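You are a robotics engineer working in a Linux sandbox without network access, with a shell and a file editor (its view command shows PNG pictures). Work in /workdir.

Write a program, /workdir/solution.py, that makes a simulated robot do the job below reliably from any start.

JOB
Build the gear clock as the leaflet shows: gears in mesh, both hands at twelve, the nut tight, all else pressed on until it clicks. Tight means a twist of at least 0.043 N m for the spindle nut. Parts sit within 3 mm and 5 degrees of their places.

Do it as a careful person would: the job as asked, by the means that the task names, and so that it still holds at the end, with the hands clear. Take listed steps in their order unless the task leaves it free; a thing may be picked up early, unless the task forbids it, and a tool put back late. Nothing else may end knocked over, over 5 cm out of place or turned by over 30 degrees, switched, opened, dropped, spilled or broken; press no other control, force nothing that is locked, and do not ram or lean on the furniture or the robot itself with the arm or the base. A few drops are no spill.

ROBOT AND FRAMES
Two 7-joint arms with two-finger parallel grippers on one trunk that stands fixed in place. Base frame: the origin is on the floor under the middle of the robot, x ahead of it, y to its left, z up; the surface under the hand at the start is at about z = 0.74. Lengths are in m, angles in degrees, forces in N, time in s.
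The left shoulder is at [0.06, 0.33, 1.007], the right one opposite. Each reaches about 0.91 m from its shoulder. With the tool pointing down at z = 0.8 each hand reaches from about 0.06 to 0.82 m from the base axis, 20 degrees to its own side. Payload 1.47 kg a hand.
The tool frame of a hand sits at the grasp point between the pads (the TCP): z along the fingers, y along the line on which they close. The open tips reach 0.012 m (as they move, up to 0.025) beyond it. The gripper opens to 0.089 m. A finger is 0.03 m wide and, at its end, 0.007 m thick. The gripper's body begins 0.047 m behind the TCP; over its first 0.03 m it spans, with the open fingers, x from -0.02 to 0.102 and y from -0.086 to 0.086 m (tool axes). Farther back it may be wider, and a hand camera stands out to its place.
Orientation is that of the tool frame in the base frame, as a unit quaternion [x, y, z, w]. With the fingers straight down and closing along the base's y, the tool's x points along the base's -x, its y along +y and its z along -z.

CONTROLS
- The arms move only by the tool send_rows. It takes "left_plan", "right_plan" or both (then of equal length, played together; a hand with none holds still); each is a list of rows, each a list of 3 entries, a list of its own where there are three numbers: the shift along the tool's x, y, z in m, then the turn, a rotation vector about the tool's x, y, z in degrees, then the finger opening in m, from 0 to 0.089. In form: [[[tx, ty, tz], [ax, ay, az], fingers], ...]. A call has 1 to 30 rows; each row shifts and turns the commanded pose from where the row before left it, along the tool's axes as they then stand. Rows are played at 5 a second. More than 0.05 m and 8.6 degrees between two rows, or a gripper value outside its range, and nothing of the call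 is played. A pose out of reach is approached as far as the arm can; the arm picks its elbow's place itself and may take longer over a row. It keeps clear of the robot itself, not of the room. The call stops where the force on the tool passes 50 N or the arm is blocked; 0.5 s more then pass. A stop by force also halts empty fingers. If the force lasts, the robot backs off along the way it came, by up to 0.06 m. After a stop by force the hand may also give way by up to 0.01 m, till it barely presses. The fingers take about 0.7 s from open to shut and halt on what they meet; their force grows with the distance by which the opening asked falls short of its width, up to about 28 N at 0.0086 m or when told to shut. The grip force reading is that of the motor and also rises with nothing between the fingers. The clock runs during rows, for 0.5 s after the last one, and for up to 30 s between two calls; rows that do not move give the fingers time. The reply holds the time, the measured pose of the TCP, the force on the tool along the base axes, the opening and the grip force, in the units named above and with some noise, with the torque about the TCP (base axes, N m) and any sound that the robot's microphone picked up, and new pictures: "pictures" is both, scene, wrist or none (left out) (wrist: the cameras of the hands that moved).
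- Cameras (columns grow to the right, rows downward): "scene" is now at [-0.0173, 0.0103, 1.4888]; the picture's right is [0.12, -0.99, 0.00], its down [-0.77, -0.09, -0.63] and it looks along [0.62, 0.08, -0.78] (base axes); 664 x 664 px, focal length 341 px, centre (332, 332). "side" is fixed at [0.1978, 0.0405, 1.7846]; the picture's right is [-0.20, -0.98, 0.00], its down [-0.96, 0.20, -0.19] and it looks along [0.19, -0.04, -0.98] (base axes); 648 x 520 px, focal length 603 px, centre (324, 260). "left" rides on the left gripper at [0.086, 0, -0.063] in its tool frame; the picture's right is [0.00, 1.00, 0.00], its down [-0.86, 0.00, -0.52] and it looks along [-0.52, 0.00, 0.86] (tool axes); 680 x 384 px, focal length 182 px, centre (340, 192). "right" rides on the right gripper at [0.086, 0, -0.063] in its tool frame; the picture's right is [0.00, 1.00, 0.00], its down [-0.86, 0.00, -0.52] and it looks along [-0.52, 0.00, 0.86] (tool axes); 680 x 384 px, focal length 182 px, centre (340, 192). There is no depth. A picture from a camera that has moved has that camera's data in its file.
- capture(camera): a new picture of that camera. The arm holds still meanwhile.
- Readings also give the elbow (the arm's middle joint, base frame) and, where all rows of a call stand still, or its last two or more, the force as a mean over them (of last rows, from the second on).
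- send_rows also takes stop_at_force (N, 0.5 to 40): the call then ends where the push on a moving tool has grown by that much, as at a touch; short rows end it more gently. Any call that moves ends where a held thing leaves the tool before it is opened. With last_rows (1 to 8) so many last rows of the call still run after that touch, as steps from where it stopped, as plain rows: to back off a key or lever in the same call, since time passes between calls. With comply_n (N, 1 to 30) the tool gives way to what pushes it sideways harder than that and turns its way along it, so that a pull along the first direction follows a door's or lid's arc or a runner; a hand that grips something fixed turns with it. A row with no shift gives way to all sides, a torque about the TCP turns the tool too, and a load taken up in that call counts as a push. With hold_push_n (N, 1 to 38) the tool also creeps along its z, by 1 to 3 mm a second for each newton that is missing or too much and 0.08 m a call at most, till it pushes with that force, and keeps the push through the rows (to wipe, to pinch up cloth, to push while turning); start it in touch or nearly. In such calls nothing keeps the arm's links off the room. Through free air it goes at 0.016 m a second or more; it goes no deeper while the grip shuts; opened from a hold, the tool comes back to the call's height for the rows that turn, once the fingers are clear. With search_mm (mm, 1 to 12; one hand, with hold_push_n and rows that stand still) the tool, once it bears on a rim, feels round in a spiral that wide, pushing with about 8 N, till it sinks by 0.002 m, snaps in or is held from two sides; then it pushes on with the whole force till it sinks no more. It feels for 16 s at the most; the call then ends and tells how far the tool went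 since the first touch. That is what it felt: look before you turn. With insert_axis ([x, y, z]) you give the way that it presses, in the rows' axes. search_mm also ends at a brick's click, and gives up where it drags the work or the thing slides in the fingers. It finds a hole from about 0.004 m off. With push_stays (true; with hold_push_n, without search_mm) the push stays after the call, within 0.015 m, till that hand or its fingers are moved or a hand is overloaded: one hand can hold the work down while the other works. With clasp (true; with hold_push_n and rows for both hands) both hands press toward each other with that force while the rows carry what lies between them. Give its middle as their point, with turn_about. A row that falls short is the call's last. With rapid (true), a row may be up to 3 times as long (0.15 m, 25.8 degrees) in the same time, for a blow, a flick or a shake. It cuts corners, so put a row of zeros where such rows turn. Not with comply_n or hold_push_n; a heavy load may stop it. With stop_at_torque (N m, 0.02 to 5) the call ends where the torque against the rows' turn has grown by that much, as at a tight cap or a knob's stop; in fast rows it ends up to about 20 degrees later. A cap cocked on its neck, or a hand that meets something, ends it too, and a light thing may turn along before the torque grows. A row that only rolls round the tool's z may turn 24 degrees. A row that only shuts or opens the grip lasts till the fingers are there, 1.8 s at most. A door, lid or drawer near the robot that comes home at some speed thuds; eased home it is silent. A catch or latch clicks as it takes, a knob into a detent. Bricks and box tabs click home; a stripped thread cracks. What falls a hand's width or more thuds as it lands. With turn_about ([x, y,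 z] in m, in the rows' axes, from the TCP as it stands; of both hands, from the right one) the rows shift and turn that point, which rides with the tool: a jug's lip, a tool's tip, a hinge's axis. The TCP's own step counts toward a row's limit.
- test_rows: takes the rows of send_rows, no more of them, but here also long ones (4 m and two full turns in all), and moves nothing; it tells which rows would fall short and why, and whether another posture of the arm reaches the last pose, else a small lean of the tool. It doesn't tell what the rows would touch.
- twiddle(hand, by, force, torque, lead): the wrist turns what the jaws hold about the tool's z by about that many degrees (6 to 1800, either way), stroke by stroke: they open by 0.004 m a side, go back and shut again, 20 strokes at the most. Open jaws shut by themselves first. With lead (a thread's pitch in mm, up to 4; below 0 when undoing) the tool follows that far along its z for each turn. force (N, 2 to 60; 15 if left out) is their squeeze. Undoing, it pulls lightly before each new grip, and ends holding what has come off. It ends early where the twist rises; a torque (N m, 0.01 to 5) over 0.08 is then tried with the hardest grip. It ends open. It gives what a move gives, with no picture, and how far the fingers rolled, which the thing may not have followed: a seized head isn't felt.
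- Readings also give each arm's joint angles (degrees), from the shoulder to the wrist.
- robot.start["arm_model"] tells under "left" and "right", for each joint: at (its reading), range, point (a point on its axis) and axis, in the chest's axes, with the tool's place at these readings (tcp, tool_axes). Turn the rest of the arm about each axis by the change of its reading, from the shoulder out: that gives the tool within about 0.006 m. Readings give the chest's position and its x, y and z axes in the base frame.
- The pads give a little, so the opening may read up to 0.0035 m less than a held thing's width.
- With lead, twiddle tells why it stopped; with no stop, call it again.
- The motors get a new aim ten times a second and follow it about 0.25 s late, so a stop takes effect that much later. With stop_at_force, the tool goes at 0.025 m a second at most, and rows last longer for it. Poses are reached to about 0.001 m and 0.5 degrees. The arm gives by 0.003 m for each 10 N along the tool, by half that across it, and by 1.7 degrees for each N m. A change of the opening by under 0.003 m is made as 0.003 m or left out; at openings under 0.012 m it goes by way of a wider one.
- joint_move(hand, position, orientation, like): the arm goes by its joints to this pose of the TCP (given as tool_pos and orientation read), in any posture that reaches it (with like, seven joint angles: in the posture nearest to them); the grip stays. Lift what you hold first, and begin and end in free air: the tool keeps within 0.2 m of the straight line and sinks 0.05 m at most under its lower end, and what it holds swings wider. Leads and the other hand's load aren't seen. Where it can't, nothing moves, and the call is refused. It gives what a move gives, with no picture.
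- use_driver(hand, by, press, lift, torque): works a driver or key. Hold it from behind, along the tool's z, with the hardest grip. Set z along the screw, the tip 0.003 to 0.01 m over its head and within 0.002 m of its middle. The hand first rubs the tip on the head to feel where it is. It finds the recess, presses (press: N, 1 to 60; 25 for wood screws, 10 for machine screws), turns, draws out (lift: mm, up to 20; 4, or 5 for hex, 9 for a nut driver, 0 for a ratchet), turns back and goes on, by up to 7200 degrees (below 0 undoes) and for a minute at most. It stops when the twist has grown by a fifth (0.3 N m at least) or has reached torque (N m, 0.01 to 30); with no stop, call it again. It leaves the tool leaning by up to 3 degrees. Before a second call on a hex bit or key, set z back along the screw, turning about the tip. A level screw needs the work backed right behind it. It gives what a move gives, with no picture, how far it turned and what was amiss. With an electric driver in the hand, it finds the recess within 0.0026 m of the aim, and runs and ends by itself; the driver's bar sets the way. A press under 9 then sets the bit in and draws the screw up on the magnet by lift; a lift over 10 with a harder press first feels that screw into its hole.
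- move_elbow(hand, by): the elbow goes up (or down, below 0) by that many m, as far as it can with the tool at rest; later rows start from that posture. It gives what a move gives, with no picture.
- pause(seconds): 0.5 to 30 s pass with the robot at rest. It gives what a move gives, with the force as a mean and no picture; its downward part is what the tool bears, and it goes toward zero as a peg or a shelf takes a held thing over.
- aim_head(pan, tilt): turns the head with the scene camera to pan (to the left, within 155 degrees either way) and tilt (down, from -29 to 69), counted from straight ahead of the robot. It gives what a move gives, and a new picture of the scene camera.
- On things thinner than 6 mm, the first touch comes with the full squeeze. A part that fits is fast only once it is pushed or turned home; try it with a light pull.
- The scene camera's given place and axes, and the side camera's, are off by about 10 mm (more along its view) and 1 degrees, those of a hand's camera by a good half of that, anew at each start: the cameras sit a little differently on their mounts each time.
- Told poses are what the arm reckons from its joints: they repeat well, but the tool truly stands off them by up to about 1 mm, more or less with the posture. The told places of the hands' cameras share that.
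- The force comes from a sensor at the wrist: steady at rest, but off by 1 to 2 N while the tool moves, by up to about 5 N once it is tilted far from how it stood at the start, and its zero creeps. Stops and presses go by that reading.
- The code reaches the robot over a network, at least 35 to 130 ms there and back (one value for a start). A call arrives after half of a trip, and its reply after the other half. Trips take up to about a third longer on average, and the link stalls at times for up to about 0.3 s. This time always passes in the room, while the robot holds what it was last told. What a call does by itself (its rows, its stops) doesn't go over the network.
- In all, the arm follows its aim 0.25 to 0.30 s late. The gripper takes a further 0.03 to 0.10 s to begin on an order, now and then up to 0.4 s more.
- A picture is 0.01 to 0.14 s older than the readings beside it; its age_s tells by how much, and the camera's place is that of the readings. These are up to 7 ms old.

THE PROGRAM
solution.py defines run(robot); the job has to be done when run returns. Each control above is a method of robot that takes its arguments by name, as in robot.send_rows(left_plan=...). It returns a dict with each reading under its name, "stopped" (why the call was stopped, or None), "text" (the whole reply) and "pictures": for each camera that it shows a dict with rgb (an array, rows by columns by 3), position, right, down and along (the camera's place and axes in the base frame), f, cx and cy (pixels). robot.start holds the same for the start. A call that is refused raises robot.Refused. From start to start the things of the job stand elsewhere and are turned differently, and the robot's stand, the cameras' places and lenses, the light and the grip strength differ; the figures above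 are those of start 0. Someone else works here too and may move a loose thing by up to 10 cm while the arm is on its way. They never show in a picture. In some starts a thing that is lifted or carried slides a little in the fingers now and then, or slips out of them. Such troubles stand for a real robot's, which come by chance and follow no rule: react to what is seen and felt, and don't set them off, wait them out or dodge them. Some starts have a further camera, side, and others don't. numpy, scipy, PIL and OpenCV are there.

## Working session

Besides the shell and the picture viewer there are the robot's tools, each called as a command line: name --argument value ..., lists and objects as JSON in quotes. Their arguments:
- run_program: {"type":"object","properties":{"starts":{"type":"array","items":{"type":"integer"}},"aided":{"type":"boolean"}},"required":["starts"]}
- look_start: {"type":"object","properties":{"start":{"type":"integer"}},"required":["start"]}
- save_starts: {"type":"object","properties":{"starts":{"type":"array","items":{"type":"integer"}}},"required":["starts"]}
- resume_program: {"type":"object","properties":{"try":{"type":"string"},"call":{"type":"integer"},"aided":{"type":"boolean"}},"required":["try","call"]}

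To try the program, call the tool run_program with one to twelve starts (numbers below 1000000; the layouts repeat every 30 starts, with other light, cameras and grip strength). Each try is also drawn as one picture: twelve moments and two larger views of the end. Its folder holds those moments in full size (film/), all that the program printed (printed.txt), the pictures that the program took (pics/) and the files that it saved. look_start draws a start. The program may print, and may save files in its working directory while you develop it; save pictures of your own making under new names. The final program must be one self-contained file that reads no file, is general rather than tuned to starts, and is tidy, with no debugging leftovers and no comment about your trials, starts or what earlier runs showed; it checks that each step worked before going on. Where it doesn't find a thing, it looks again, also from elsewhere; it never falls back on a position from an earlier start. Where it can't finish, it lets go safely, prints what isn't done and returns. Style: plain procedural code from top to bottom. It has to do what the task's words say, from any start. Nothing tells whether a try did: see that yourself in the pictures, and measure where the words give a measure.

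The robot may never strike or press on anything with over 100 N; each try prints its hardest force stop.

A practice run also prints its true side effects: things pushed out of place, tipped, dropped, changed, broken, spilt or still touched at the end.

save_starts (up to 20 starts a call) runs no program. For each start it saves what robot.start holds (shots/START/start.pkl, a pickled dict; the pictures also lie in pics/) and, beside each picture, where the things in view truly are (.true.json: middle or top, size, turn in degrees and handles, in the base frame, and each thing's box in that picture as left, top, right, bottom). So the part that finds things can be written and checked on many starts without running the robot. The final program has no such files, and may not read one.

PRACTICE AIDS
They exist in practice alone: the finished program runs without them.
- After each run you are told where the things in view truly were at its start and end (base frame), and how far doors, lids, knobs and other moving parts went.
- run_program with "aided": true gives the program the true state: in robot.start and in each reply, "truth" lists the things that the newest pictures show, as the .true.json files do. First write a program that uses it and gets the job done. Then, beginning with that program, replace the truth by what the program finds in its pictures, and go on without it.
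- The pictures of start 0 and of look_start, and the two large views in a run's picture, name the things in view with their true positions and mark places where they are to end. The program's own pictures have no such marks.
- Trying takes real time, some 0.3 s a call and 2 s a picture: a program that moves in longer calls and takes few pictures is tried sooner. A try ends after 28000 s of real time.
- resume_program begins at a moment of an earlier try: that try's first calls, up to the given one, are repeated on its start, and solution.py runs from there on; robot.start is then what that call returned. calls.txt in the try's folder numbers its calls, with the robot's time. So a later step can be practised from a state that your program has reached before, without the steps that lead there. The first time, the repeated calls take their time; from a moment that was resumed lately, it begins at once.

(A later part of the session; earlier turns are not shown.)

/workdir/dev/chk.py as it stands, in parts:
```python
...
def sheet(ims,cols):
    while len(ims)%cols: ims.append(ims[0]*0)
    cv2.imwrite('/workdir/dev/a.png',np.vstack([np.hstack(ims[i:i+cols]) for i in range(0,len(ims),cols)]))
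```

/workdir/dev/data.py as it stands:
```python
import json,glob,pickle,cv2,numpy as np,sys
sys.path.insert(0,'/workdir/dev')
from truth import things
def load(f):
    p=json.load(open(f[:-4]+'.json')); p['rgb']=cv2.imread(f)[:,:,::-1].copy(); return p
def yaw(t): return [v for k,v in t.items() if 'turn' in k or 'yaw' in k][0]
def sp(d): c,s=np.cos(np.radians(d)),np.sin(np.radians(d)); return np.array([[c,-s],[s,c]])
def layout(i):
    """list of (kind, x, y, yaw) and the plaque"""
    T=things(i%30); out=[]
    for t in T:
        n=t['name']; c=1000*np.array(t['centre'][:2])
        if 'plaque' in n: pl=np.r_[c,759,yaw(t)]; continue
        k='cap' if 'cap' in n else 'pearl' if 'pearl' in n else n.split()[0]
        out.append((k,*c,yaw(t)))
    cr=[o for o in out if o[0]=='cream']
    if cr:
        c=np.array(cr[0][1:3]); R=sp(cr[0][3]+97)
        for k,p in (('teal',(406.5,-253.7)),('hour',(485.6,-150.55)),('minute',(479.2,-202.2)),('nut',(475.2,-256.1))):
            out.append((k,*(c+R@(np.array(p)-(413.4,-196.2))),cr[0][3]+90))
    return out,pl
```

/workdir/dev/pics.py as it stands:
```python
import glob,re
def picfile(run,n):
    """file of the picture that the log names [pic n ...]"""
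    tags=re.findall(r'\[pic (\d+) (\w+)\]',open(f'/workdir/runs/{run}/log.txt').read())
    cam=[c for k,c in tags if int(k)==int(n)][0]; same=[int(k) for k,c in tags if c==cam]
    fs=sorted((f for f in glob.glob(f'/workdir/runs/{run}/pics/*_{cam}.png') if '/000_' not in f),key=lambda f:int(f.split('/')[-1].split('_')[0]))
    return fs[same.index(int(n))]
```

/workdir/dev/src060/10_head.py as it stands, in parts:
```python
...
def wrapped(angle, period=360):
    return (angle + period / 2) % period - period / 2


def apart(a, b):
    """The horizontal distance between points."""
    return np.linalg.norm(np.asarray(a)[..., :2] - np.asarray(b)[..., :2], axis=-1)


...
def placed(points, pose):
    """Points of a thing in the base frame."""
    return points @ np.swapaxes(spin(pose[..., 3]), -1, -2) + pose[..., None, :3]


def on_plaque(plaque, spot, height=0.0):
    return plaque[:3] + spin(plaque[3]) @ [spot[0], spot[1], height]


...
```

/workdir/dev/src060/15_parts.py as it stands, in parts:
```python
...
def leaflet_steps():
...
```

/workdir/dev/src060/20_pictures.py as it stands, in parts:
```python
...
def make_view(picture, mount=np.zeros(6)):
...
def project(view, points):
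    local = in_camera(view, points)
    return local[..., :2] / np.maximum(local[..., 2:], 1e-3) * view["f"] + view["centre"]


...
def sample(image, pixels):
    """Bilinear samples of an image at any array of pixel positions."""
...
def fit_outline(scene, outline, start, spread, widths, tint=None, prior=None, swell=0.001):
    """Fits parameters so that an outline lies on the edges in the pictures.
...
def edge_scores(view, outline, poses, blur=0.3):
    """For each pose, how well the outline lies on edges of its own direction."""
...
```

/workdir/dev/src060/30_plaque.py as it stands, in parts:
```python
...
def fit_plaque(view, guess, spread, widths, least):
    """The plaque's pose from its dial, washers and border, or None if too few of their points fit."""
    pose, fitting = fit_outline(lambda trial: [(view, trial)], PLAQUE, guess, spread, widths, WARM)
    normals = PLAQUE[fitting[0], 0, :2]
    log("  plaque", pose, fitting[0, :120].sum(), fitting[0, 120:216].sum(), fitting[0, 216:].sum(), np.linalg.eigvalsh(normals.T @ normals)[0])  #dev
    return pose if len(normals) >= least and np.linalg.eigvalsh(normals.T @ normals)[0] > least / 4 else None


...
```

run_program --starts '[119,121,122,123,124,125,126,127,128,129,130,137]'

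```text
start 119: the program ran to its end; ended at 1638 s after 1066 calls; force stops 0; side effects: none; picture: runs/060_start119/film.png
truly, at the start (base frame, m): clock plaque middle [0.546, -0.037, 0.764], turned -94.0 degrees; brass gear middle [0.46, 0.184, 0.752], turned 16.0 degrees; silver gear middle [0.466, 0.264, 0.752], turned -19.0 degrees; copper gear middle [0.547, 0.258, 0.752], turned 2.0 degrees; black gear middle [0.541, 0.176, 0.752], turned -26.0 degrees; red axle cap middle [0.457, 0.335, 0.752], turned -96.0 degrees; red axle cap middle [0.502, 0.331, 0.752], turned -96.0 degrees; red axle cap middle [0.548, 0.326, 0.752], turned -96.0 degrees; red axle cap middle [0.594, 0.321, 0.752], turned -96.0 degrees; hour pearl middle [0.461, -0.238, 0.753], turned -94.0 degrees; hour pearl middle [0.457, -0.29, 0.753], turned -94.0 degrees; hour pearl middle [0.453, -0.342, 0.753], turned -94.0 degrees; hour pearl middle [0.45, -0.394, 0.753], turned -94.0 degrees; cream rose stud middle [0.511, -0.296, 0.756], turned -94.0 degrees; pink rose stud middle [0.502, -0.411, 0.756], turned -94.0 degrees; brown rose stud middle [0.515, -0.238, 0.756], turned -94.0 degrees
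truly, at the end (base frame, m): clock plaque middle [0.546, -0.037, 0.764], turned -94.0 degrees; brass gear middle [0.581, -0.081, 0.766], turned 6.0 degrees; silver gear middle [0.565, -0.119, 0.766], turned -27.0 degrees; copper gear middle [0.527, -0.113, 0.766], turned -46.0 degrees; black gear middle [0.517, -0.078, 0.766], turned -23.0 degrees; red axle cap middle [0.565, -0.119, 0.779], turned -136.0 degrees; red axle cap middle [0.527, -0.113, 0.779], turned -178.0 degrees; red axle cap middle [0.517, -0.078, 0.78], turned -127.0 degrees; red axle cap middle [0.581, -0.081, 0.779], turned -125.0 degrees; hour pearl middle [0.6, 0.018, 0.768], turned -58.0 degrees; hour pearl middle [0.55, -0.026, 0.768], turned -57.0 degrees; hour pearl middle [0.506, 0.024, 0.768], turned -51.0 degrees; hour pearl middle [0.556, 0.068, 0.768], turned -44.0 degrees; cream rose stud middle [0.609, -0.04, 0.768], turned -36.0 degrees; pink rose stud middle [0.596, -0.142, 0.768], turned -54.0 degrees; brown rose stud middle [0.483, -0.135, 0.768], turned -76.0 degrees
The clock is built.

start 121: the program ran to its end; ended at 1867 s after 1235 calls; force stops 0; side effects: none; picture: runs/060_start121/film.png
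truly, at the start (base frame, m): clock plaque middle [0.477, -0.018, 0.764], turned 17.0 degrees; brass gear middle [0.418, 0.227, 0.752], turned 22.0 degrees; silver gear middle [0.416, 0.307, 0.752], turned -13.0 degrees; copper gear middle [0.498, 0.309, 0.752], turned 8.0 degrees; black gear middle [0.5, 0.227, 0.752], turned -20.0 degrees; red axle cap middle [0.4, 0.377, 0.752], turned -90.0 degrees; red axle cap middle [0.446, 0.377, 0.752], turned -90.0 degrees; red axle cap middle [0.492, 0.377, 0.752], turned -90.0 degrees; red axle cap middle [0.538, 0.377, 0.752], turned -90.0 degrees; hour pearl middle [0.402, -0.195, 0.753], turned -90.0 degrees; hour pearl middle [0.402, -0.247, 0.753], turned -90.0 degrees; hour pearl middle [0.402, -0.299, 0.753], turned -90.0 degrees; hour pearl middle [0.402, -0.351, 0.753], turned -90.0 degrees; cream rose stud middle [0.456, -0.249, 0.756], turned -90.0 degrees; pink rose stud middle [0.456, -0.365, 0.756], turned -90.0 degrees; brown rose stud middle [0.456, -0.191, 0.756], turned -90.0 degrees
truly, at the end (base frame, m): clock plaque middle [0.476, -0.016, 0.764], turned 16.0 degrees; brass gear middle [0.505, 0.032, 0.766], turned -85.0 degrees; silver gear middle [0.547, 0.029, 0.766], turned -19.0 degrees; copper gear middle [0.554, -0.009, 0.766], turned -39.0 degrees; black gear middle [0.524, -0.03, 0.766], turned -58.0 degrees; red axle cap middle [0.554, -0.008, 0.779], turned -139.0 degrees; red axle cap middle [0.524, -0.03, 0.779], turned -130.0 degrees; red axle cap middle [0.546, 0.029, 0.779], turned -132.0 degrees; red axle cap middle [0.505, 0.032, 0.779], turned -129.0 degrees; hour pearl middle [0.373, -0.041, 0.768], turned -72.0 degrees; hour pearl middle [0.406, 0.017, 0.768], turned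 -63.0 degrees; hour pearl middle [0.464, -0.015, 0.768], turned -46.0 degrees; hour pearl middle [0.432, -0.073, 0.768], turned -51.0 degrees; cream rose stud middle [0.457, 0.045, 0.768], turned -30.0 degrees; pink rose stud middle [0.558, 0.067, 0.768], turned -99.0 degrees; brown rose stud middle [0.589, -0.042, 0.768], turned -80.0 degrees
The clock is built.

start 122: the program ran to its end; ended at 1536 s after 995 calls; force stops 0; side effects: none; picture: runs/060_start122/film.png
truly, at the start (base frame, m): clock plaque middle [0.483, 0.008, 0.764], turned -100.0 degrees; brass gear middle [0.418, 0.227, 0.752], turned 22.0 degrees; silver gear middle [0.416, 0.307, 0.752], turned -13.0 degrees; copper gear middle [0.498, 0.309, 0.752], turned 8.0 degrees; black gear middle [0.5, 0.227, 0.752], turned -20.0 degrees; red axle cap middle [0.4, 0.377, 0.752], turned -90.0 degrees; red axle cap middle [0.446, 0.377, 0.752], turned -90.0 degrees; red axle cap middle [0.492, 0.377, 0.752], turned -90.0 degrees; red axle cap middle [0.538, 0.377, 0.752], turned -90.0 degrees; hour pearl middle [0.402, -0.195, 0.753], turned -90.0 degrees; hour pearl middle [0.402, -0.247, 0.753], turned -90.0 degrees; hour pearl middle [0.402, -0.299, 0.753], turned -90.0 degrees; hour pearl middle [0.402, -0.351, 0.753], turned -90.0 degrees; cream rose stud middle [0.456, -0.249, 0.756], turned -90.0 degrees; pink rose stud middle [0.456, -0.365, 0.756], turned -90.0 degrees; brown rose stud middle [0.456, -0.191, 0.756], turned -90.0 degrees
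truly, at the end (base frame, m): clock plaque middle [0.483, 0.008, 0.764], turned -100.0 degrees; brass gear middle [0.513, -0.041, 0.766], turned 22.0 degrees; silver gear middle [0.493, -0.076, 0.766], turned -34.0 degrees; copper gear middle [0.456, -0.066, 0.766], turned -1.0 degrees; black gear middle [0.449, -0.03, 0.766], turned -33.0 degrees; red axle cap middle [0.513, -0.041, 0.779], turned -129.0 degrees; red axle cap middle [0.492, -0.076, 0.779], turned -141.0 degrees; red axle cap middle [0.456, -0.066, 0.779], turned -129.0 degrees; red axle cap middle [0.449, -0.03, 0.779], turned -130.0 degrees; hour pearl middle [0.451, 0.072, 0.768], turned -69.0 degrees; hour pearl middle [0.543, 0.056, 0.768], turned -52.0 degrees; hour pearl middle [0.489, 0.018, 0.768], turned -45.0 degrees; hour pearl middle [0.505, 0.11, 0.768], turned -33.0 degrees; cream rose stud middle [0.546, -0.003, 0.768], turned -72.0 degrees; pink rose stud middle [0.521, -0.103, 0.768], turned -48.0 degrees; brown rose stud middle [0.409, -0.083, 0.768], turned -75.0 degrees
The clock is built.

start 123: the program ran to its end; ended at 1572 s after 1038 calls; force stops 0; side effects: none; picture: runs/060_start123/film.png
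truly, at the start (base frame, m): clock plaque middle [0.382, 0.001, 0.764], turned -158.0 degrees; brass gear middle [0.307, 0.233, 0.752], turned 19.0 degrees; silver gear middle [0.31, 0.313, 0.752], turned -16.0 degrees; copper gear middle [0.392, 0.311, 0.752], turned 5.0 degrees; black gear middle [0.389, 0.229, 0.752], turned -23.0 degrees; red axle cap middle [0.297, 0.384, 0.752], turned -93.0 degrees; red axle cap middle [0.343, 0.382, 0.752], turned -93.0 degrees; red axle cap middle [0.389, 0.379, 0.752], turned -93.0 degrees; red axle cap middle [0.435, 0.377, 0.752], turned -93.0 degrees; hour pearl middle [0.302, -0.195, 0.753], turned -90.0 degrees; hour pearl middle [0.302, -0.247, 0.753], turned -90.0 degrees; hour pearl middle [0.302, -0.299, 0.753], turned -90.0 degrees; hour pearl middle [0.302, -0.351, 0.753], turned -90.0 degrees; cream rose stud middle [0.356, -0.249, 0.756], turned -90.0 degrees; pink rose stud middle [0.356, -0.365, 0.756], turned -90.0 degrees; brown rose stud middle [0.356, -0.191, 0.756], turned -90.0 degrees
truly, at the end (base frame, m): clock plaque middle [0.38, 0.0, 0.764], turned -159.0 degrees; brass gear middle [0.354, -0.051, 0.766], turned -21.0 degrees; silver gear middle [0.314, -0.052, 0.766], turned -50.0 degrees; copper gear middle [0.303, -0.015, 0.766], turned -15.0 degrees; black gear middle [0.331, 0.009, 0.766], turned -42.0 degrees; red axle cap middle [0.33, 0.009, 0.779], turned -139.0 degrees; red axle cap middle [0.303, -0.015, 0.779], turned -132.0 degrees; red axle cap middle [0.313, -0.051, 0.779], turned -132.0 degrees; red axle cap middle [0.354, -0.051, 0.779], turned -132.0 degrees; hour pearl middle [0.479, 0.034, 0.768], turned -70.0 degrees; hour pearl middle [0.452, -0.027, 0.768], turned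 -71.0 degrees; hour pearl middle [0.392, 0.0, 0.768], turned -43.0 degrees; hour pearl middle [0.419, 0.061, 0.768], turned -41.0 degrees; cream rose stud middle [0.403, -0.059, 0.768], turned -72.0 degrees; pink rose stud middle [0.305, -0.09, 0.768], turned -93.0 degrees; brown rose stud middle [0.264, 0.016, 0.768], turned -81.0 degrees
The clock is built.

start 124: the program ran to its end; ended at 1511 s after 1018 calls; force stops 0; side effects: none; picture: runs/060_start124/film.png
truly, at the start (base frame, m): clock plaque middle [0.592, -0.076, 0.764], turned 170.0 degrees; brass gear middle [0.511, 0.179, 0.752], turned 22.0 degrees; silver gear middle [0.509, 0.259, 0.752], turned -13.0 degrees; copper gear middle [0.591, 0.261, 0.752], turned 8.0 degrees; black gear middle [0.593, 0.179, 0.752], turned -20.0 degrees; red axle cap middle [0.493, 0.329, 0.752], turned -90.0 degrees; red axle cap middle [0.539, 0.329, 0.752], turned -90.0 degrees; red axle cap middle [0.585, 0.329, 0.752], turned -90.0 degrees; red axle cap middle [0.631, 0.328, 0.752], turned -90.0 degrees; hour pearl middle [0.502, -0.245, 0.753], turned -90.0 degrees; hour pearl middle [0.502, -0.297, 0.753], turned -90.0 degrees; hour pearl middle [0.502, -0.349, 0.753], turned -90.0 degrees; hour pearl middle [0.502, -0.401, 0.753], turned -90.0 degrees; cream rose stud middle [0.556, -0.299, 0.756], turned -90.0 degrees; pink rose stud middle [0.556, -0.415, 0.756], turned -90.0 degrees; brown rose stud middle [0.556, -0.241, 0.756], turned -90.0 degrees
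truly, at the end (base frame, m): clock plaque middle [0.592, -0.075, 0.764], turned 170.0 degrees; brass gear middle [0.544, -0.105, 0.766], turned -2.0 degrees; silver gear middle [0.509, -0.085, 0.766], turned -57.0 degrees; copper gear middle [0.519, -0.047, 0.766], turned -41.0 degrees; black gear middle [0.555, -0.041, 0.766], turned -46.0 degrees; red axle cap middle [0.509, -0.084, 0.779], turned -133.0 degrees; red axle cap middle [0.544, -0.105, 0.779], turned -127.0 degrees; hour pearl middle [0.602, -0.081, 0.768], turned -58.0 degrees; hour pearl middle [0.657, -0.043, 0.768], turned -56.0 degrees; cream rose stud middle [0.582, -0.138, 0.768], turned -79.0 degrees; pink rose stud middle [0.482, -0.112, 0.768], turned -121.0 degrees; brown rose stud middle [0.501, -0.002, 0.768], turned -63.0 degrees; teal rose stud middle [0.597, -0.014, 0.768], turned -50.0 degrees; hour hand middle [0.647, -0.099, 0.768], turned 169.0 degrees; minute hand middle [0.646, -0.104, 0.777], turned 169.0 degrees; spindle nut middle [0.649, -0.089, 0.789], turned -73.0 degrees
The clock is built.

start 125: the program ran to its end; ended at 1720 s after 1157 calls; force stops 0; side effects: none; picture: runs/060_start125/film.png
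truly, at the start (base frame, m): clock plaque middle [0.421, 0.105, 0.764], turned -86.0 degrees; brass gear middle [0.368, 0.327, 0.752], turned 22.0 degrees; silver gear middle [0.366, 0.407, 0.752], turned -13.0 degrees; copper gear middle [0.448, 0.409, 0.752], turned 8.0 degrees; black gear middle [0.45, 0.327, 0.752], turned -20.0 degrees; red axle cap middle [0.35, 0.477, 0.752], turned -90.0 degrees; red axle cap middle [0.396, 0.477, 0.752], turned -90.0 degrees; red axle cap middle [0.442, 0.477, 0.752], turned -90.0 degrees; red axle cap middle [0.488, 0.477, 0.752], turned -90.0 degrees; hour pearl middle [0.352, -0.095, 0.753], turned -90.0 degrees; hour pearl middle [0.352, -0.147, 0.753], turned -90.0 degrees; hour pearl middle [0.352, -0.199, 0.753], turned -90.0 degrees; hour pearl middle [0.352, -0.251, 0.753], turned -90.0 degrees; cream rose stud middle [0.406, -0.149, 0.756], turned -90.0 degrees; pink rose stud middle [0.406, -0.265, 0.756], turned -90.0 degrees; brown rose stud middle [0.406, -0.091, 0.756], turned -90.0 degrees
truly, at the end (base frame, m): clock plaque middle [0.42, 0.1, 0.764], turned -86.0 degrees; brass gear middle [0.461, 0.061, 0.766], turned -20.0 degrees; silver gear middle [0.45, 0.022, 0.766], turned -29.0 degrees; copper gear middle [0.412, 0.022, 0.766], turned -29.0 degrees; black gear middle [0.397, 0.056, 0.766], turned -23.0 degrees; red axle cap middle [0.397, 0.056, 0.779], turned -155.0 degrees; red axle cap middle [0.412, 0.022, 0.779], turned -152.0 degrees; red axle cap middle [0.461, 0.061, 0.78], turned -148.0 degrees; red axle cap middle [0.45, 0.022, 0.779], turned -147.0 degrees; hour pearl middle [0.416, 0.205, 0.768], turned -91.0 degrees; hour pearl middle [0.466, 0.162, 0.768], turned -85.0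 degrees; hour pearl middle [0.423, 0.112, 0.768], turned -73.0 degrees; hour pearl middle [0.372, 0.155, 0.768], turned -63.0 degrees; cream rose stud middle [0.483, 0.106, 0.768], turned -21.0 degrees; pink rose stud middle [0.484, 0.003, 0.768], turned -25.0 degrees; brown rose stud middle [0.371, -0.005, 0.768], turned -89.0 degrees
The clock is built.

start 126: the program ran to its end; ended at 1459 s after 957 calls; force stops 0; side effects: none; picture: runs/060_start126/film.png
truly, at the start (base frame, m): clock plaque middle [0.49, 0.005, 0.764], turned -81.0 degrees; brass gear middle [0.418, 0.227, 0.752], turned 22.0 degrees; silver gear middle [0.416, 0.307, 0.752], turned -13.0 degrees; copper gear middle [0.498, 0.309, 0.752], turned 8.0 degrees; black gear middle [0.5, 0.227, 0.752], turned -20.0 degrees; red axle cap middle [0.4, 0.377, 0.752], turned -90.0 degrees; red axle cap middle [0.446, 0.377, 0.752], turned -90.0 degrees; red axle cap middle [0.492, 0.377, 0.752], turned -90.0 degrees; red axle cap middle [0.538, 0.377, 0.752], turned -90.0 degrees; hour pearl middle [0.402, -0.195, 0.753], turned -90.0 degrees; hour pearl middle [0.402, -0.247, 0.753], turned -90.0 degrees; hour pearl middle [0.402, -0.299, 0.753], turned -90.0 degrees; hour pearl middle [0.402, -0.351, 0.753], turned -90.0 degrees; cream rose stud middle [0.456, -0.249, 0.756], turned -90.0 degrees; pink rose stud middle [0.456, -0.365, 0.756], turned -90.0 degrees; brown rose stud middle [0.456, -0.191, 0.756], turned -90.0 degrees
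truly, at the end (base frame, m): clock plaque middle [0.489, 0.007, 0.764], turned -81.0 degrees; brass gear middle [0.534, -0.028, 0.766], turned 2.0 degrees; silver gear middle [0.526, -0.069, 0.766], turned -54.0 degrees; copper gear middle [0.488, -0.072, 0.766], turned -53.0 degrees; black gear middle [0.47, -0.04, 0.766], turned -19.0 degrees; red axle cap middle [0.488, -0.071, 0.779], turned -136.0 degrees; red axle cap middle [0.47, -0.04, 0.779], turned -130.0 degrees; red axle cap middle [0.526, -0.069, 0.779], turned -125.0 degrees; red axle cap middle [0.534, -0.028, 0.779], turned -122.0 degrees; hour pearl middle [0.437, 0.057, 0.768], turned -72.0 degrees; hour pearl middle [0.53, 0.073, 0.768], turned -70.0 degrees; hour pearl middle [0.491, 0.019, 0.768], turned -50.0 degrees; hour pearl middle [0.476, 0.111, 0.768], turned -41.0 degrees; cream rose stud middle [0.552, 0.019, 0.768], turned -78.0 degrees; pink rose stud middle [0.562, -0.084, 0.768], turned -44.0 degrees; brown rose stud middle [0.45, -0.103, 0.768], turned -78.0 degrees
The clock is built.

start 127: the program ran to its end; ended at 1925 s after 1184 calls; force stops 0; side effects: none; picture: runs/060_start127/film.png
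truly, at the start (base frame, m): clock plaque middle [0.551, 0.118, 0.764], turned -92.0 degrees; brass gear middle [0.468, 0.327, 0.752], turned 22.0 degrees; silver gear middle [0.466, 0.407, 0.752], turned -13.0 degrees; copper gear middle [0.548, 0.409, 0.752], turned 8.0 degrees; black gear middle [0.55, 0.327, 0.752], turned -20.0 degrees; red axle cap middle [0.45, 0.477, 0.752], turned -90.0 degrees; red axle cap middle [0.496, 0.477, 0.752], turned -90.0 degrees; red axle cap middle [0.542, 0.477, 0.752], turned -90.0 degrees; red axle cap middle [0.588, 0.477, 0.752], turned -90.0 degrees; hour pearl middle [0.452, -0.095, 0.753], turned -90.0 degrees; hour pearl middle [0.452, -0.147, 0.753], turned -90.0 degrees; hour pearl middle [0.452, -0.199, 0.753], turned -90.0 degrees; hour pearl middle [0.452, -0.251, 0.753], turned -90.0 degrees; cream rose stud middle [0.506, -0.149, 0.756], turned -90.0 degrees; pink rose stud middle [0.506, -0.265, 0.756], turned -90.0 degrees; brown rose stud middle [0.506, -0.091, 0.756], turned -90.0 degrees
truly, at the end (base frame, m): clock plaque middle [0.545, 0.118, 0.764], turned -90.0 degrees; brass gear middle [0.584, 0.076, 0.766], turned -5.0 degrees; silver gear middle [0.57, 0.037, 0.766], turned -35.0 degrees; copper gear middle [0.531, 0.041, 0.766], turned -33.0 degrees; black gear middle [0.519, 0.076, 0.766], turned -34.0 degrees; red axle cap middle [0.519, 0.075, 0.779], turned -134.0 degrees; red axle cap middle [0.531, 0.041, 0.779], turned -142.0 degrees; red axle cap middle [0.569, 0.037, 0.78], turned -145.0 degrees; red axle cap middle [0.583, 0.076, 0.779], turned -121.0 degrees; hour pearl middle [0.55, 0.223, 0.768], turned -54.0 degrees; hour pearl middle [0.597, 0.176, 0.768], turned -68.0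 degrees; hour pearl middle [0.55, 0.129, 0.768], turned -62.0 degrees; hour pearl middle [0.503, 0.176, 0.768], turned -58.0 degrees; cream rose stud middle [0.609, 0.119, 0.768], turned -122.0 degrees; pink rose stud middle [0.602, 0.016, 0.768], turned -47.0 degrees; brown rose stud middle [0.489, 0.017, 0.768], turned -91.0 degrees
The clock is built.

start 128: the program ran to its end; ended at 1536 s after 1018 calls; force stops 0; side effects: none; picture: runs/060_start128/film.png
truly, at the start (base frame, m): clock plaque middle [0.553, 0.064, 0.764], turned -88.0 degrees; brass gear middle [0.413, 0.279, 0.752], turned 20.0 degrees; silver gear middle [0.415, 0.358, 0.752], turned -15.0 degrees; copper gear middle [0.496, 0.357, 0.752], turned 6.0 degrees; black gear middle [0.495, 0.275, 0.752], turned -22.0 degrees; red axle cap middle [0.401, 0.429, 0.752], turned -92.0 degrees; red axle cap middle [0.447, 0.427, 0.752], turned -92.0 degrees; red axle cap middle [0.493, 0.425, 0.752], turned -92.0 degrees; red axle cap middle [0.539, 0.423, 0.752], turned -92.0 degrees; hour pearl middle [0.402, -0.145, 0.753], turned -90.0 degrees; hour pearl middle [0.402, -0.197, 0.753], turned -90.0 degrees; hour pearl middle [0.402, -0.249, 0.753], turned -90.0 degrees; hour pearl middle [0.402, -0.301, 0.753], turned -90.0 degrees; cream rose stud middle [0.456, -0.199, 0.756], turned -90.0 degrees; pink rose stud middle [0.456, -0.315, 0.756], turned -90.0 degrees; brown rose stud middle [0.456, -0.141, 0.756], turned -90.0 degrees
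truly, at the end (base frame, m): clock plaque middle [0.552, 0.062, 0.764], turned -88.0 degrees; brass gear middle [0.591, 0.022, 0.766], turned -13.0 degrees; silver gear middle [0.579, -0.017, 0.766], turned -48.0 degrees; copper gear middle [0.541, -0.016, 0.766], turned -44.0 degrees; black gear middle [0.527, 0.018, 0.766], turned -48.0 degrees; red axle cap middle [0.541, -0.016, 0.779], turned -153.0 degrees; red axle cap middle [0.527, 0.018, 0.779], turned -143.0 degrees; red axle cap middle [0.592, 0.022, 0.779], turned -130.0 degrees; red axle cap middle [0.579, -0.017, 0.779], turned -139.0 degrees; hour pearl middle [0.551, 0.167, 0.768], turned -76.0 degrees; hour pearl middle [0.6, 0.122, 0.768], turned -68.0 degrees; hour pearl middle [0.555, 0.073, 0.768], turned -68.0 degrees; hour pearl middle [0.506, 0.118, 0.768], turned -36.0 degrees; cream rose stud middle [0.615, 0.066, 0.768], turned -81.0 degrees; pink rose stud middle [0.613, -0.037, 0.768], turned -54.0 degrees; brown rose stud middle [0.5, -0.042, 0.768], turned -86.0 degrees
The clock is built.

start 129: the program ran to its end; ended at 1470 s after 965 calls; force stops 0; side effects: none; picture: runs/060_start129/film.png
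truly, at the start (base frame, m): clock plaque middle [0.469, -0.045, 0.764], turned 157.0 degrees; brass gear middle [0.426, 0.187, 0.752], turned 16.0 degrees; silver gear middle [0.432, 0.267, 0.752], turned -19.0 degrees; copper gear middle [0.513, 0.261, 0.752], turned 2.0 degrees; black gear middle [0.507, 0.179, 0.752], turned -26.0 degrees; red axle cap middle [0.422, 0.338, 0.752], turned -96.0 degrees; red axle cap middle [0.468, 0.334, 0.752], turned -96.0 degrees; red axle cap middle [0.514, 0.329, 0.752], turned -96.0 degrees; red axle cap middle [0.56, 0.325, 0.752], turned -96.0 degrees; hour pearl middle [0.4, -0.242, 0.753], turned -88.0 degrees; hour pearl middle [0.401, -0.294, 0.753], turned -88.0 degrees; hour pearl middle [0.403, -0.346, 0.753], turned -88.0 degrees; hour pearl middle [0.404, -0.398, 0.753], turned -88.0 degrees; cream rose stud middle [0.455, -0.294, 0.756], turned -88.0 degrees; pink rose stud middle [0.458, -0.41, 0.756], turned -88.0 degrees; brown rose stud middle [0.453, -0.236, 0.756], turned -88.0 degrees
truly, at the end (base frame, m): clock plaque middle [0.468, -0.047, 0.764], turned 156.0 degrees; brass gear middle [0.414, -0.064, 0.766], turned -24.0 degrees; silver gear middle [0.384, -0.036, 0.766], turned -89.0 degrees; copper gear middle [0.403, -0.003, 0.766], turned -66.0 degrees; black gear middle [0.439, -0.005, 0.766], turned -43.0 degrees; red axle cap middle [0.403, -0.003, 0.779], turned -130.0 degrees; red axle cap middle [0.44, -0.006, 0.78], turned -140.0 degrees; red axle cap middle [0.384, -0.036, 0.779], turned -130.0 degrees; red axle cap middle [0.414, -0.065, 0.779], turned -130.0 degrees; hour pearl middle [0.5, -0.117, 0.768], turned -75.0 degrees; hour pearl middle [0.476, -0.055, 0.768], turned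 -55.0 degrees; hour pearl middle [0.538, -0.032, 0.768], turned -56.0 degrees; hour pearl middle [0.562, -0.094, 0.768], turned -51.0 degrees; cream rose stud middle [0.442, -0.106, 0.768], turned -32.0 degrees; pink rose stud middle [0.351, -0.058, 0.768], turned -28.0 degrees; brown rose stud middle [0.397, 0.046, 0.768], turned -61.0 degrees
The clock is built.

start 130: the program ran to its end; ended at 1600 s after 1041 calls; force stops 0; side effects: none; picture: runs/060_start130/film.png
truly, at the start (base frame, m): clock plaque middle [0.539, 0.08, 0.764], turned 4.0 degrees; brass gear middle [0.468, 0.327, 0.752], turned 22.0 degrees; silver gear middle [0.466, 0.407, 0.752], turned -13.0 degrees; copper gear middle [0.548, 0.409, 0.752], turned 8.0 degrees; black gear middle [0.55, 0.327, 0.752], turned -20.0 degrees; red axle cap middle [0.45, 0.477, 0.752], turned -90.0 degrees; red axle cap middle [0.496, 0.477, 0.752], turned -90.0 degrees; red axle cap middle [0.542, 0.477, 0.752], turned -90.0 degrees; red axle cap middle [0.588, 0.477, 0.752], turned -90.0 degrees; hour pearl middle [0.452, -0.095, 0.753], turned -90.0 degrees; hour pearl middle [0.452, -0.147, 0.753], turned -90.0 degrees; hour pearl middle [0.452, -0.199, 0.753], turned -90.0 degrees; hour pearl middle [0.452, -0.251, 0.753], turned -90.0 degrees; cream rose stud middle [0.506, -0.149, 0.756], turned -90.0 degrees; pink rose stud middle [0.506, -0.265, 0.756], turned -90.0 degrees; brown rose stud middle [0.506, -0.091, 0.756], turned -90.0 degrees
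truly, at the end (base frame, m): clock plaque middle [0.538, 0.081, 0.764], turned 4.0 degrees; brass gear middle [0.578, 0.122, 0.766], turned -1.0 degrees; silver gear middle [0.617, 0.11, 0.766], turned -70.0 degrees; copper gear middle [0.616, 0.072, 0.766], turned -18.0 degrees; black gear middle [0.582, 0.057, 0.766], turned -49.0 degrees; red axle cap middle [0.617, 0.11, 0.779], turned -133.0 degrees; red axle cap middle [0.577, 0.122, 0.779], turned -132.0 degrees; red axle cap middle [0.616, 0.072, 0.779], turned -132.0 degrees; red axle cap middle [0.582, 0.058, 0.779], turned -127.0 degrees; hour pearl middle [0.433, 0.079, 0.768], turned -79.0 degrees; hour pearl middle [0.477, 0.129, 0.768], turned -73.0 degrees; hour pearl middle [0.527, 0.085, 0.768], turned -65.0 degrees; hour pearl middle [0.483, 0.035, 0.768], turned -68.0 degrees; cream rose stud middle [0.532, 0.145, 0.768], turned -64.0 degrees; pink rose stud middle [0.636, 0.145, 0.768], turned -54.0 degrees; brown rose stud middle [0.643, 0.032, 0.768], turned -81.0 degrees
The clock is built.

start 137: the program ran to its end; ended at 1650 s after 1108 calls; force stops 0; side effects: none; picture: runs/060_start137/film.png
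truly, at the start (base frame, m): clock plaque middle [0.527, -0.027, 0.764], turned -89.0 degrees; brass gear middle [0.468, 0.177, 0.752], turned 22.0 degrees; silver gear middle [0.466, 0.257, 0.752], turned -13.0 degrees; copper gear middle [0.548, 0.259, 0.752], turned 8.0 degrees; black gear middle [0.55, 0.177, 0.752], turned -20.0 degrees; red axle cap middle [0.45, 0.327, 0.752], turned -90.0 degrees; red axle cap middle [0.496, 0.327, 0.752], turned -90.0 degrees; red axle cap middle [0.542, 0.327, 0.752], turned -90.0 degrees; red axle cap middle [0.588, 0.327, 0.752], turned -90.0 degrees; hour pearl middle [0.452, -0.245, 0.753], turned -90.0 degrees; hour pearl middle [0.452, -0.297, 0.753], turned -90.0 degrees; hour pearl middle [0.452, -0.349, 0.753], turned -90.0 degrees; hour pearl middle [0.452, -0.401, 0.753], turned -90.0 degrees; cream rose stud middle [0.506, -0.299, 0.756], turned -90.0 degrees; pink rose stud middle [0.506, -0.415, 0.756], turned -90.0 degrees; brown rose stud middle [0.506, -0.241, 0.756], turned -90.0 degrees
truly, at the end (base frame, m): clock plaque middle [0.437, -0.03, 0.764], turned -109.0 degrees; brass gear middle [0.46, -0.082, 0.766], turned 2.0 degrees; silver gear middle [0.434, -0.114, 0.766], turned -29.0 degrees; copper gear middle [0.399, -0.099, 0.766], turned -22.0 degrees; black gear middle [0.398, -0.062, 0.766], turned -60.0 degrees; red axle cap middle [0.399, -0.099, 0.779], turned -130.0 degrees; red axle cap middle [0.398, -0.062, 0.779], turned -127.0 degrees; red axle cap middle [0.434, -0.114, 0.779], turned -129.0 degrees; red axle cap middle [0.46, -0.082, 0.779], turned -132.0 degrees; hour pearl middle [0.504, 0.008, 0.768], turned -65.0 degrees; hour pearl middle [0.445, -0.021, 0.768],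 turned -50.0 degrees; hour pearl middle [0.415, 0.039, 0.768], turned -44.0 degrees; hour pearl middle [0.475, 0.068, 0.768], turned -39.0 degrees; cream rose stud middle [0.498, -0.05, 0.768], turned -59.0 degrees; pink rose stud middle [0.458, -0.145, 0.768], turned -46.0 degrees; brown rose stud middle [0.351, -0.109, 0.768], turned -64.0 degrees
The clock is built.
```

```bash
cd /workdir/dev && cat > t103.py <<'E'
from chk import *
import json,glob,os
log=lambda *a:None
END={119:(546,-37,-94),121:(476,-16,16),122:(483,8,-100),123:(380,0,-159),124:(592,-75,170),125:(420,100,-86),126:(489,7,-81),127:(545,118,-90),128:(552,62,-88),129:(468,-47,156),130:(538,81,4),137:(437,-30,-109)}
steps=leaflet_steps(); ims=[]
for s,(x,y,t) in END.items():
    fs=sorted(glob.glob(f'/workdir/runs/060_start{s}/pics/*_[lr]*.png'),key=lambda f:int(os.path.basename(f).split('_')[0]))[-14:]
    res={12:[],13:[]}; last=None
    for f in fs:
        d=json.load(open(f[:-4]+'.json')); d['rgb']=cv2.imread(f)[...,::-1].copy(); v=make_view(d)
        pl=fit_plaque(v,np.array([x,y,758.,t]),[6,6,5,2],[10,8,6,4,3,2,1.5,1.5],72)
        if pl is None or apart(pl,np.array([x,y]))>15: continue
        last=(v,pl)
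        for i in (12,13):
            st=steps[i]; b=st.part.blade
            poses=np.array([np.r_[on_plaque(pl,st.spot,st.home),yaw] for yaw in range(0,360,2)])
            p=poses[edge_scores(v,b,poses,.7).argmax()]
            p,_=fit_outline(lambda tr:[(v,tr)],b,p,[.4,.4,.01,5],[1.5,1.2,1.2],swell=.5)
            res[i].append((edge_scores(v,b,p),wrapped(pl[3]+90-p[3])))
    print(s,*[' %s '%n+str([(round(float(a),2),round(float(b),1)) for a,b in sorted(res[i])[::-1][:3]]) for i,n in ((12,'hour'),(13,'min'))])
    v,pl=last
    gx,gy=np.meshgrid(np.linspace(-130,130,500),np.linspace(95,-95,365))
    P=placed(np.c_[gx.ravel(),gy.ravel(),0*gx.ravel()+14],pl)
    im=np.clip(sample(v['rgb'],project(v,P)).reshape(365,500,3),0,255).astype('u1')[...,::-1].copy(); cv2.putText(im,str(s),(4,20),0,.7,(0,0,255),2); ims.append(im)
sheet(ims,3)
E
timeout 400 python3 t103.py
```

```text
  plaque [552.95 -44.84 748.95 -93.53] 42 0 105 61.57064349065287
  plaque [547.13 -35.7  755.72 -93.48] 0 4 44 2.9940484623940185
  plaque [546. -37. 758. -94.] 0 0 0 0.0
  plaque [546.7  -40.08 757.45 -93.26] 1 1 88 38.71744653474855
  plaque [545.24 -39.14 761.19 -93.31] 2 3 95 44.77799173469712
  plaque [543.23 -38.07 760.18 -93.47] 0 4 39 1.805140381969262
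  plaque [553.5  -44.55 749.46 -93.56] 39 0 102 63.459776812933114
  plaque [551.25 -39.42 756.76 -93.31] 6 1 103 39.754553420765056
  plaque [555.93 -42.65 749.   -93.34] 97 0 168 107.31869588200769
  plaque [548.41 -33.26 754.38 -93.45] 0 6 41 4.366025403775705
  plaque [546. -37. 758. -94.] 0 0 0 0.0
  plaque [546. -37. 758. -94.] 0 0 0 0.0
  plaque [556.92 -41.34 749.69 -93.32] 67 0 135 87.42286319273535
  plaque [557.11 -41.16 749.39 -93.33] 86 0 157 105.21126134837785
119  hour [(0.4, -4.2), (0.35, 4.5), (0.29, 20.2)]  min [(0.68, -1.1), (0.61, -1.5), (0.35, 33.8)]
  plaque [477.32 -12.96 757.68  15.83] 5 5 74 40.229884044404
  plaque [477.48 -13.61 745.2   15.8 ] 108 0 182 126.92027407414307
  plaque [478.75 -14.97 745.29  15.75] 9 0 92 34.04202299335817
  plaque [476. -16. 758.  16.] 0 0 0 0.0
  plaque [478.04 -16.91 744.95  15.86] 78 0 131 85.22943215389276
  plaque [478.46 -16.61 744.63  15.83] 93 0 173 116.03442877997561
  plaque [478.61 -15.27 745.55  15.77] 15 0 91 36.75204772997927
  plaque [479.16 -14.64 745.76  15.77] 60 4 113 50.33974813055644
  plaque [479.65 -12.01 748.75  15.95] 6 3 86 26.681480085082587
  plaque [478.11 -13.82 745.49  16.11] 30 3 104 51.17469930502535
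  plaque [478.78 -15.15 745.44  15.74] 10 0 81 23.977485326811706
  plaque [476. -16. 758.  16.] 0 0 0 0.0
  plaque [478.41 -14.   746.01  15.83] 76 0 76 39.25179336947333
  plaque [477.96 -13.81 745.98  15.85] 88 0 125 54.49376420365269
121  hour [(0.77, -1.7), (0.75, -2.1), (0.59, 1.5)]  min [(0.75, -1.7), (0.74, 1.4), (0.73, -2.6)]
  plaque [ 488.48   13.29  749.41 -100.38] 114 0 142 120.19446706785212
  plaque [ 490.63   10.37  750.54 -100.34] 32 0 90 53.04689985363025
  plaque [ 483.    8.  758. -100.] 0 0 0 0.0
  plaque [ 489.54   12.29  749.88 -100.33] 58 0 94 72.32491349087951
  plaque [ 489.67   12.47  749.51 -100.36] 106 0 121 112.10663108205476
  plaque [ 490.96   10.39  750.47 -100.32] 35 0 89 54.11555285074217
  plaque [ 489.88   11.49  750.11 -100.24] 44 0 131 69.18763362912145
  plaque [ 488.67   13.19  749.57 -100.29] 89 0 122 67.68409373199104
  plaque [ 488.86   13.24  749.28 -100.23] 71 4 171 106.90650942456999
  plaque [ 490.99   10.27  750.43 -100.31] 32 0 89 52.91936473038624
  plaque [ 484.61    3.62  756.45 -100.24] 0 0 32 5.999999999999946
  plaque [ 483.    8.  758. -100.] 0 0 0 0.0
  plaque [ 488.05   13.56  749.63 -100.32] 74 1 149 88.4326045974651
  plaque [ 487.99   13.58  749.27 -100.26] 93 0 165 98.68888492555614
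122  hour [(0.84, -2.2), (0.81, -2.2), (0.81, -2.2)]  min [(0.87, -1.6), (0.86, -1.0), (0.85, -2.1)]
  plaque [ 369.54   -0.31  768.3  -159.51] 51 6 97 31.372837872922425
  plaque [ 380.98   -3.43  765.3  -159.16] 2 2 77 18.228538761032787
  plaque [ 380.    0.  758. -159.] 0 0 0 0.0
  plaque [ 378.21   -5.34  756.03 -159.19] 4 8 76 40.32907286421044
  plaque [ 378.31   -4.95  756.02 -159.14] 5 10 81 45.12870254706527
  plaque [ 375.36    8.3   768.66 -159.6 ] 80 0 88 75.27605160831648
  plaque [ 382.82   -2.23  764.05 -159.2 ] 2 2 81 18.562339803041386
  plaque [ 371.07    1.03  769.2  -159.08] 58 0 96 53.4142175313883
  plaque [ 368.21    3.08  768.13 -159.3 ] 17 0 97 51.58391759180358
  plaque [ 371.22   -0.89  765.24 -159.21] 85 0 114 93.35092645402482
  plaque [ 378.91   -4.77  767.07 -159.14] 2 3 80 18.526196698113832
  plaque [ 380.38   -0.98  757.36 -158.9 ] 0 0 6 0.0
  plaque [ 369.92   -0.7   766.37 -158.9 ] 38 0 108 53.68019623174503
  plaque [ 369.71   -0.43  766.29 -159.12] 52 0 151 78.9874270097336
123  hour [(0.85, -1.2), (0.84, -0.5), (0.72, -2.5)]  min [(0.86, -0.8), (0.84, -1.1), (0.82, -1.9)]
  plaque [587.85 -75.89 759.03 169.64] 61 2 76 31.28533644191799
  plaque [587.38 -74.71 758.93 168.64] 92 2 93 42.16932937254032
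  plaque [586.94 -73.9  762.79 169.12] 51 0 79 64.03790808659252
  plaque [592. -75. 758. 170.] 0 0 0 0.0
  plaque [590.79 -69.74 759.72 169.13] 44 0 81 58.47324180443628
  plaque [589.14 -78.96 756.46 169.37] 77 1 134 91.14845452065295
  plaque [587.05 -73.67 762.54 169.12] 50 0 80 64.25107809502664
  plaque [587.5  -75.26 760.23 169.21] 74 0 90 33.21240348844926
  plaque [587.74 -78.03 757.15 169.22] 52 0 108 59.46062288680449
  plaque [587.31 -77.84 756.71 169.14] 55 0 137 66.57266257499484
  plaque [586.91 -73.63 762.66 169.1 ] 51 0 79 64.62095978021995
  plaque [589.64 -73.3  760.13 168.78] 16 0 41 9.05514466083926
  plaque [587.09 -76.53 757.9  169.08] 58 1 58 20.426389859350504
  plaque [586.06 -76.05 758.56 169.31] 68 0 128 63.3036329820776
124  hour [(0.83, -0.4), (0.82, -0.4), (0.78, -1.2)]  min [(0.87, -1.0), (0.83, -1.6), (0.82, -2.5)]
  plaque [413.57  98.8  761.68 -85.75] 66 0 117 85.15185556910365
  plaque [416.94 102.57 756.77 -85.69] 44 0 95 67.22410525857293
  plaque [420. 100. 758. -86.] 0 0 0 0.0
  plaque [420. 100. 758. -86.] 0 0 0 0.0
  plaque [413.79 100.05 761.05 -85.66] 44 0 81 59.78328973967745
  plaque [415.07  99.75 759.71 -85.75] 38 0 112 64.92244343087766
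  plaque [416.26 101.81 757.51 -86.28] 42 0 84 58.635355976682675
  plaque [414.41 100.74 760.04 -85.96] 44 0 111 65.20603408073322
  plaque [413.43  98.64 761.64 -85.85] 56 0 119 50.14800833328726
  plaque [413.94  98.57 761.08 -85.88] 66 0 136 71.95152409027241
  plaque [416.18 102.1  757.73 -86.24] 42 0 71 55.29515823537095
  plaque [417.08 103.44 758.21 -85.77] 0 0 54 9.99999999999991
  plaque [412.59  97.32 762.74 -85.71] 33 0 135 75.44335859657039
  plaque [412.97  97.77 763.   -85.82] 63 0 145 86.93741612629526
125  hour [(0.78, -3.5), (0.77, 0.5), (0.69, 1.2)]  min [(0.91, 0.2), (0.85, -0.1), (0.83, -2.9)]
  plaque [487.34   6.94 761.22 -80.51] 78 0 105 78.81468786077328
  plaque [487.32   6.83 761.31 -80.73] 92 0 143 105.88848135726204
  plaque [487.52   7.97 761.5  -80.64] 6 0 79 35.877431537997836
  plaque [489.   7. 758. -81.] 0 0 0 0.0
  plaque [487.2    7.72 761.61 -80.57] 21 2 84 50.02745296659876
  plaque [487.88   7.44 760.72 -80.56] 40 1 106 62.4611546197795
  plaque [487.46   8.1  761.42 -80.61] 7 0 72 29.09562932821158
  plaque [487.95   7.47 761.21 -80.57] 37 0 116 64.47846523048027
  plaque [487.27   7.24 760.65 -80.54] 46 0 130 54.76287245724567
  plaque [487.57   7.31 760.54 -80.69] 80 0 179 110.38601011337333
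  plaque [487.04   7.87 761.24 -80.76] 7 0 72 29.111518381609333
  plaque [489.4    8.83 759.89 -80.83] 0 0 45 1.9999999999999818
  plaque [487.12   6.5  761.23 -80.67] 51 0 155 94.7610668275733
  plaque [487.35   6.6  761.13 -80.68] 96 0 163 106.49528583638607
126  hour [(0.83, -1.1), (0.76, 0.4), (0.6, -0.9)]  min [(0.89, -2.9), (0.75, -3.0), (0.72, -4.1)]
  plaque [545.29 116.09 746.61 -90.28] 24 12 101 64.14274090678727
  plaque [547.15 118.68 744.36 -90.58] 113 3 157 125.39175358038248
  plaque [543.34 123.6  765.51 -90.63] 37 0 91 56.371490019659205
  plaque [545. 118. 758. -90.] 0 0 0 0.0
  plaque [542.5  123.19 765.97 -90.14] 24 0 81 48.81628198822905
  plaque [542.37 122.98 765.65 -90.43] 35 0 105 63.95822528417514
  plaque [542.68 123.71 765.53 -90.81] 33 0 85 51.508050992112786
  plaque [544.06 123.9  763.71 -90.52] 32 0 122 55.70488053762279
  plaque [542.92 122.73 764.43 -90.34] 51 0 114 67.09129694487487
  plaque [542.5  122.59 764.1  -90.34] 73 0 139 87.25052679687994
  plaque [542.83 123.71 765.7  -90.81] 32 0 81 48.43219699836625
  plaque [546.03 124.25 764.78 -91.46] 0 0 45 2.999999999999973
  plaque [542.25 122.3  764.61 -90.36] 44 0 112 62.51469291043765
  plaque [542.06 122.29 764.36 -90.4 ] 84 0 121 86.05819683063403
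127  hour [(0.76, -2.2), (0.66, -1.3), (0.63, -4.2)]  min [(0.77, -2.0), (0.71, -2.4), (0.71, -0.8)]
  plaque [536.91  65.94 767.71 -87.63] 65 1 123 89.9887697463103
  plaque [555.05  66.74 764.07 -86.83] 98 1 190 123.81396420475691
  plaque [554.    63.66 764.01 -86.89] 29 0 96 57.66587056650592
  plaque [552.  62. 758. -88.] 0 0 0 0.0
  plaque [555.21  64.53 764.47 -86.95] 30 0 89 48.337946700551235
  plaque [555.53  64.46 764.19 -86.92] 65 3 116 85.88525485757611
  plaque [553.83  63.58 764.31 -86.86] 33 0 91 55.64487565499711
  plaque [553.77  65.59 764.26 -86.83] 50 1 130 68.10018826896291
  plaque [554.44  65.88 764.17 -87.03] 85 2 143 95.99604698385973
  plaque [554.8   66.02 764.1  -86.9 ] 82 0 188 122.03788834084853
  plaque [554.04  63.65 764.05 -86.88] 32 0 91 53.381229818296596
  plaque [555.2   68.35 759.98 -86.58] 0 3 51 8.065336813925233
  plaque [555.46  66.9  764.01 -86.94] 49 0 155 98.50761227751295
  plaque [555.71  66.88 764.23 -86.94] 82 0 170 114.16134205724909
128  hour [(0.86, -1.5), (0.76, -1.0), (0.51, -2.4)]  min [(0.9, -1.4), (0.76, -2.5), (0.67, -2.5)]
  plaque [465.82 -44.13 760.83 156.52] 71 0 156 77.89886704574735
  plaque [465.93 -43.97 761.06 156.52] 86 0 193 99.83250317105036
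  plaque [466.06 -44.59 760.57 156.43] 68 0 80 70.78229888373222
  plaque [468. -47. 758. 156.] 0 0 0 0.0
  plaque [465.68 -43.08 761.43 156.51] 46 0 134 82.80546743980753
  plaque [466.06 -43.2  761.27 156.47] 66 0 136 96.23673061005053
  plaque [465.95 -44.41 760.74 156.42] 69 0 78 70.09710192500945
  plaque [465.76 -44.55 760.91 156.72] 92 0 106 76.91651911469513
  plaque [466.86 -43.56 760.95 156.36] 45 0 136 77.41180393927307
  plaque [467.26 -43.57 760.6  156.4 ] 61 0 181 79.46904218697816
  plaque [465.97 -44.33 760.63 156.41] 69 0 77 69.31130179342772
  plaque [466.72 -43.51 759.27 156.7 ] 0 0 23 6.999999999999899
  plaque [467.   -44.55 760.88 156.31] 67 0 118 53.719603051863224
  plaque [466.9  -44.56 760.63 156.36] 91 0 156 73.91548521310479
129  hour [(0.8, -4.8), (0.8, -1.3), (0.78, -1.9)]  min [(0.87, 0.9), (0.86, 0.8), (0.83, -1.5)]
  plaque [538.  81. 758.   4.] 0 0 0 0.0
  plaque [538.  81. 758.   4.] 0 0 0 0.0
  plaque [538.58  78.19 763.09   4.79] 35 4 108 40.696415154672174
  plaque [540.31  84.27 756.58   3.8 ] 16 0 87 41.64561855355036
  plaque [540.62  84.55 756.41   3.68] 23 0 107 51.69891791492094
  plaque [547.73  79.47 751.17   4.07] 39 0 123 63.12369593861172
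  plaque [540.94  82.7  760.09   4.22] 84 0 144 87.66199444559405
  plaque [540.92  83.42 758.57   3.93] 33 0 86 44.851104757617414
  plaque [541.29  84.24 757.95   3.79] 45 0 99 48.830587739331925
  plaque [547.57  79.7  750.7    4.04] 40 0 115 56.1715851614697
  plaque [544.3   76.23 752.45   4.06] 16 1 77 14.243720510057537
  plaque [538.  81. 758.   4.] 0 0 0 0.0
  plaque [548.28  82.14 749.9    3.89] 86 2 119 50.09885425478111
  plaque [548.13  82.26 749.91   3.81] 95 0 165 91.22224901599151
130  hour [(0.45, 2.3), (0.32, 0.7), (0.31, -10.0)]  min [(0.62, -0.1), (0.58, 0.4), (0.57, 0.2)]
  plaque [ 434.07  -28.53  758.51 -108.61] 110 1 114 105.43655817233383
  plaque [ 434.35  -28.72  758.58 -108.61] 116 2 135 123.42372667164462
  plaque [ 436.02  -27.49  758.59 -108.61] 0 0 23 2.999999999999956
  plaque [ 437.  -30.  758. -109.] 0 0 0 0.0
  plaque [ 434.13  -28.29  759.03 -108.6 ] 64 0 93 71.88763714746176
  plaque [ 434.46  -28.14  759.03 -108.62] 103 1 117 108.95882858035391
  plaque [ 435.99  -27.32  758.63 -108.62] 0 0 20 1.9999999999999707
  plaque [ 435.65  -27.73  758.09 -108.61] 0 0 64 14.999999999999785
  plaque [ 433.69  -28.75  758.65 -108.62] 58 0 112 54.34396806332051
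  plaque [ 433.83  -28.32  758.51 -108.67] 52 0 158 89.22490342109123
  plaque [ 435.32  -27.55  758.56 -108.73] 0 0 20 1.9999999999999707
  plaque [ 437.  -30.  758. -109.] 0 0 0 0.0
  plaque [ 433.78  -28.79  758.6  -108.75] 71 0 153 83.88466637446011
  plaque [ 433.79  -28.93  758.35 -108.7 ] 93 0 167 98.22994506057465
137  hour [(0.84, -2.2), (0.84, -2.2), (0.82, -1.0)]  min [(0.9, -0.6), (0.87, -2.2), (0.86, -1.8)]
```

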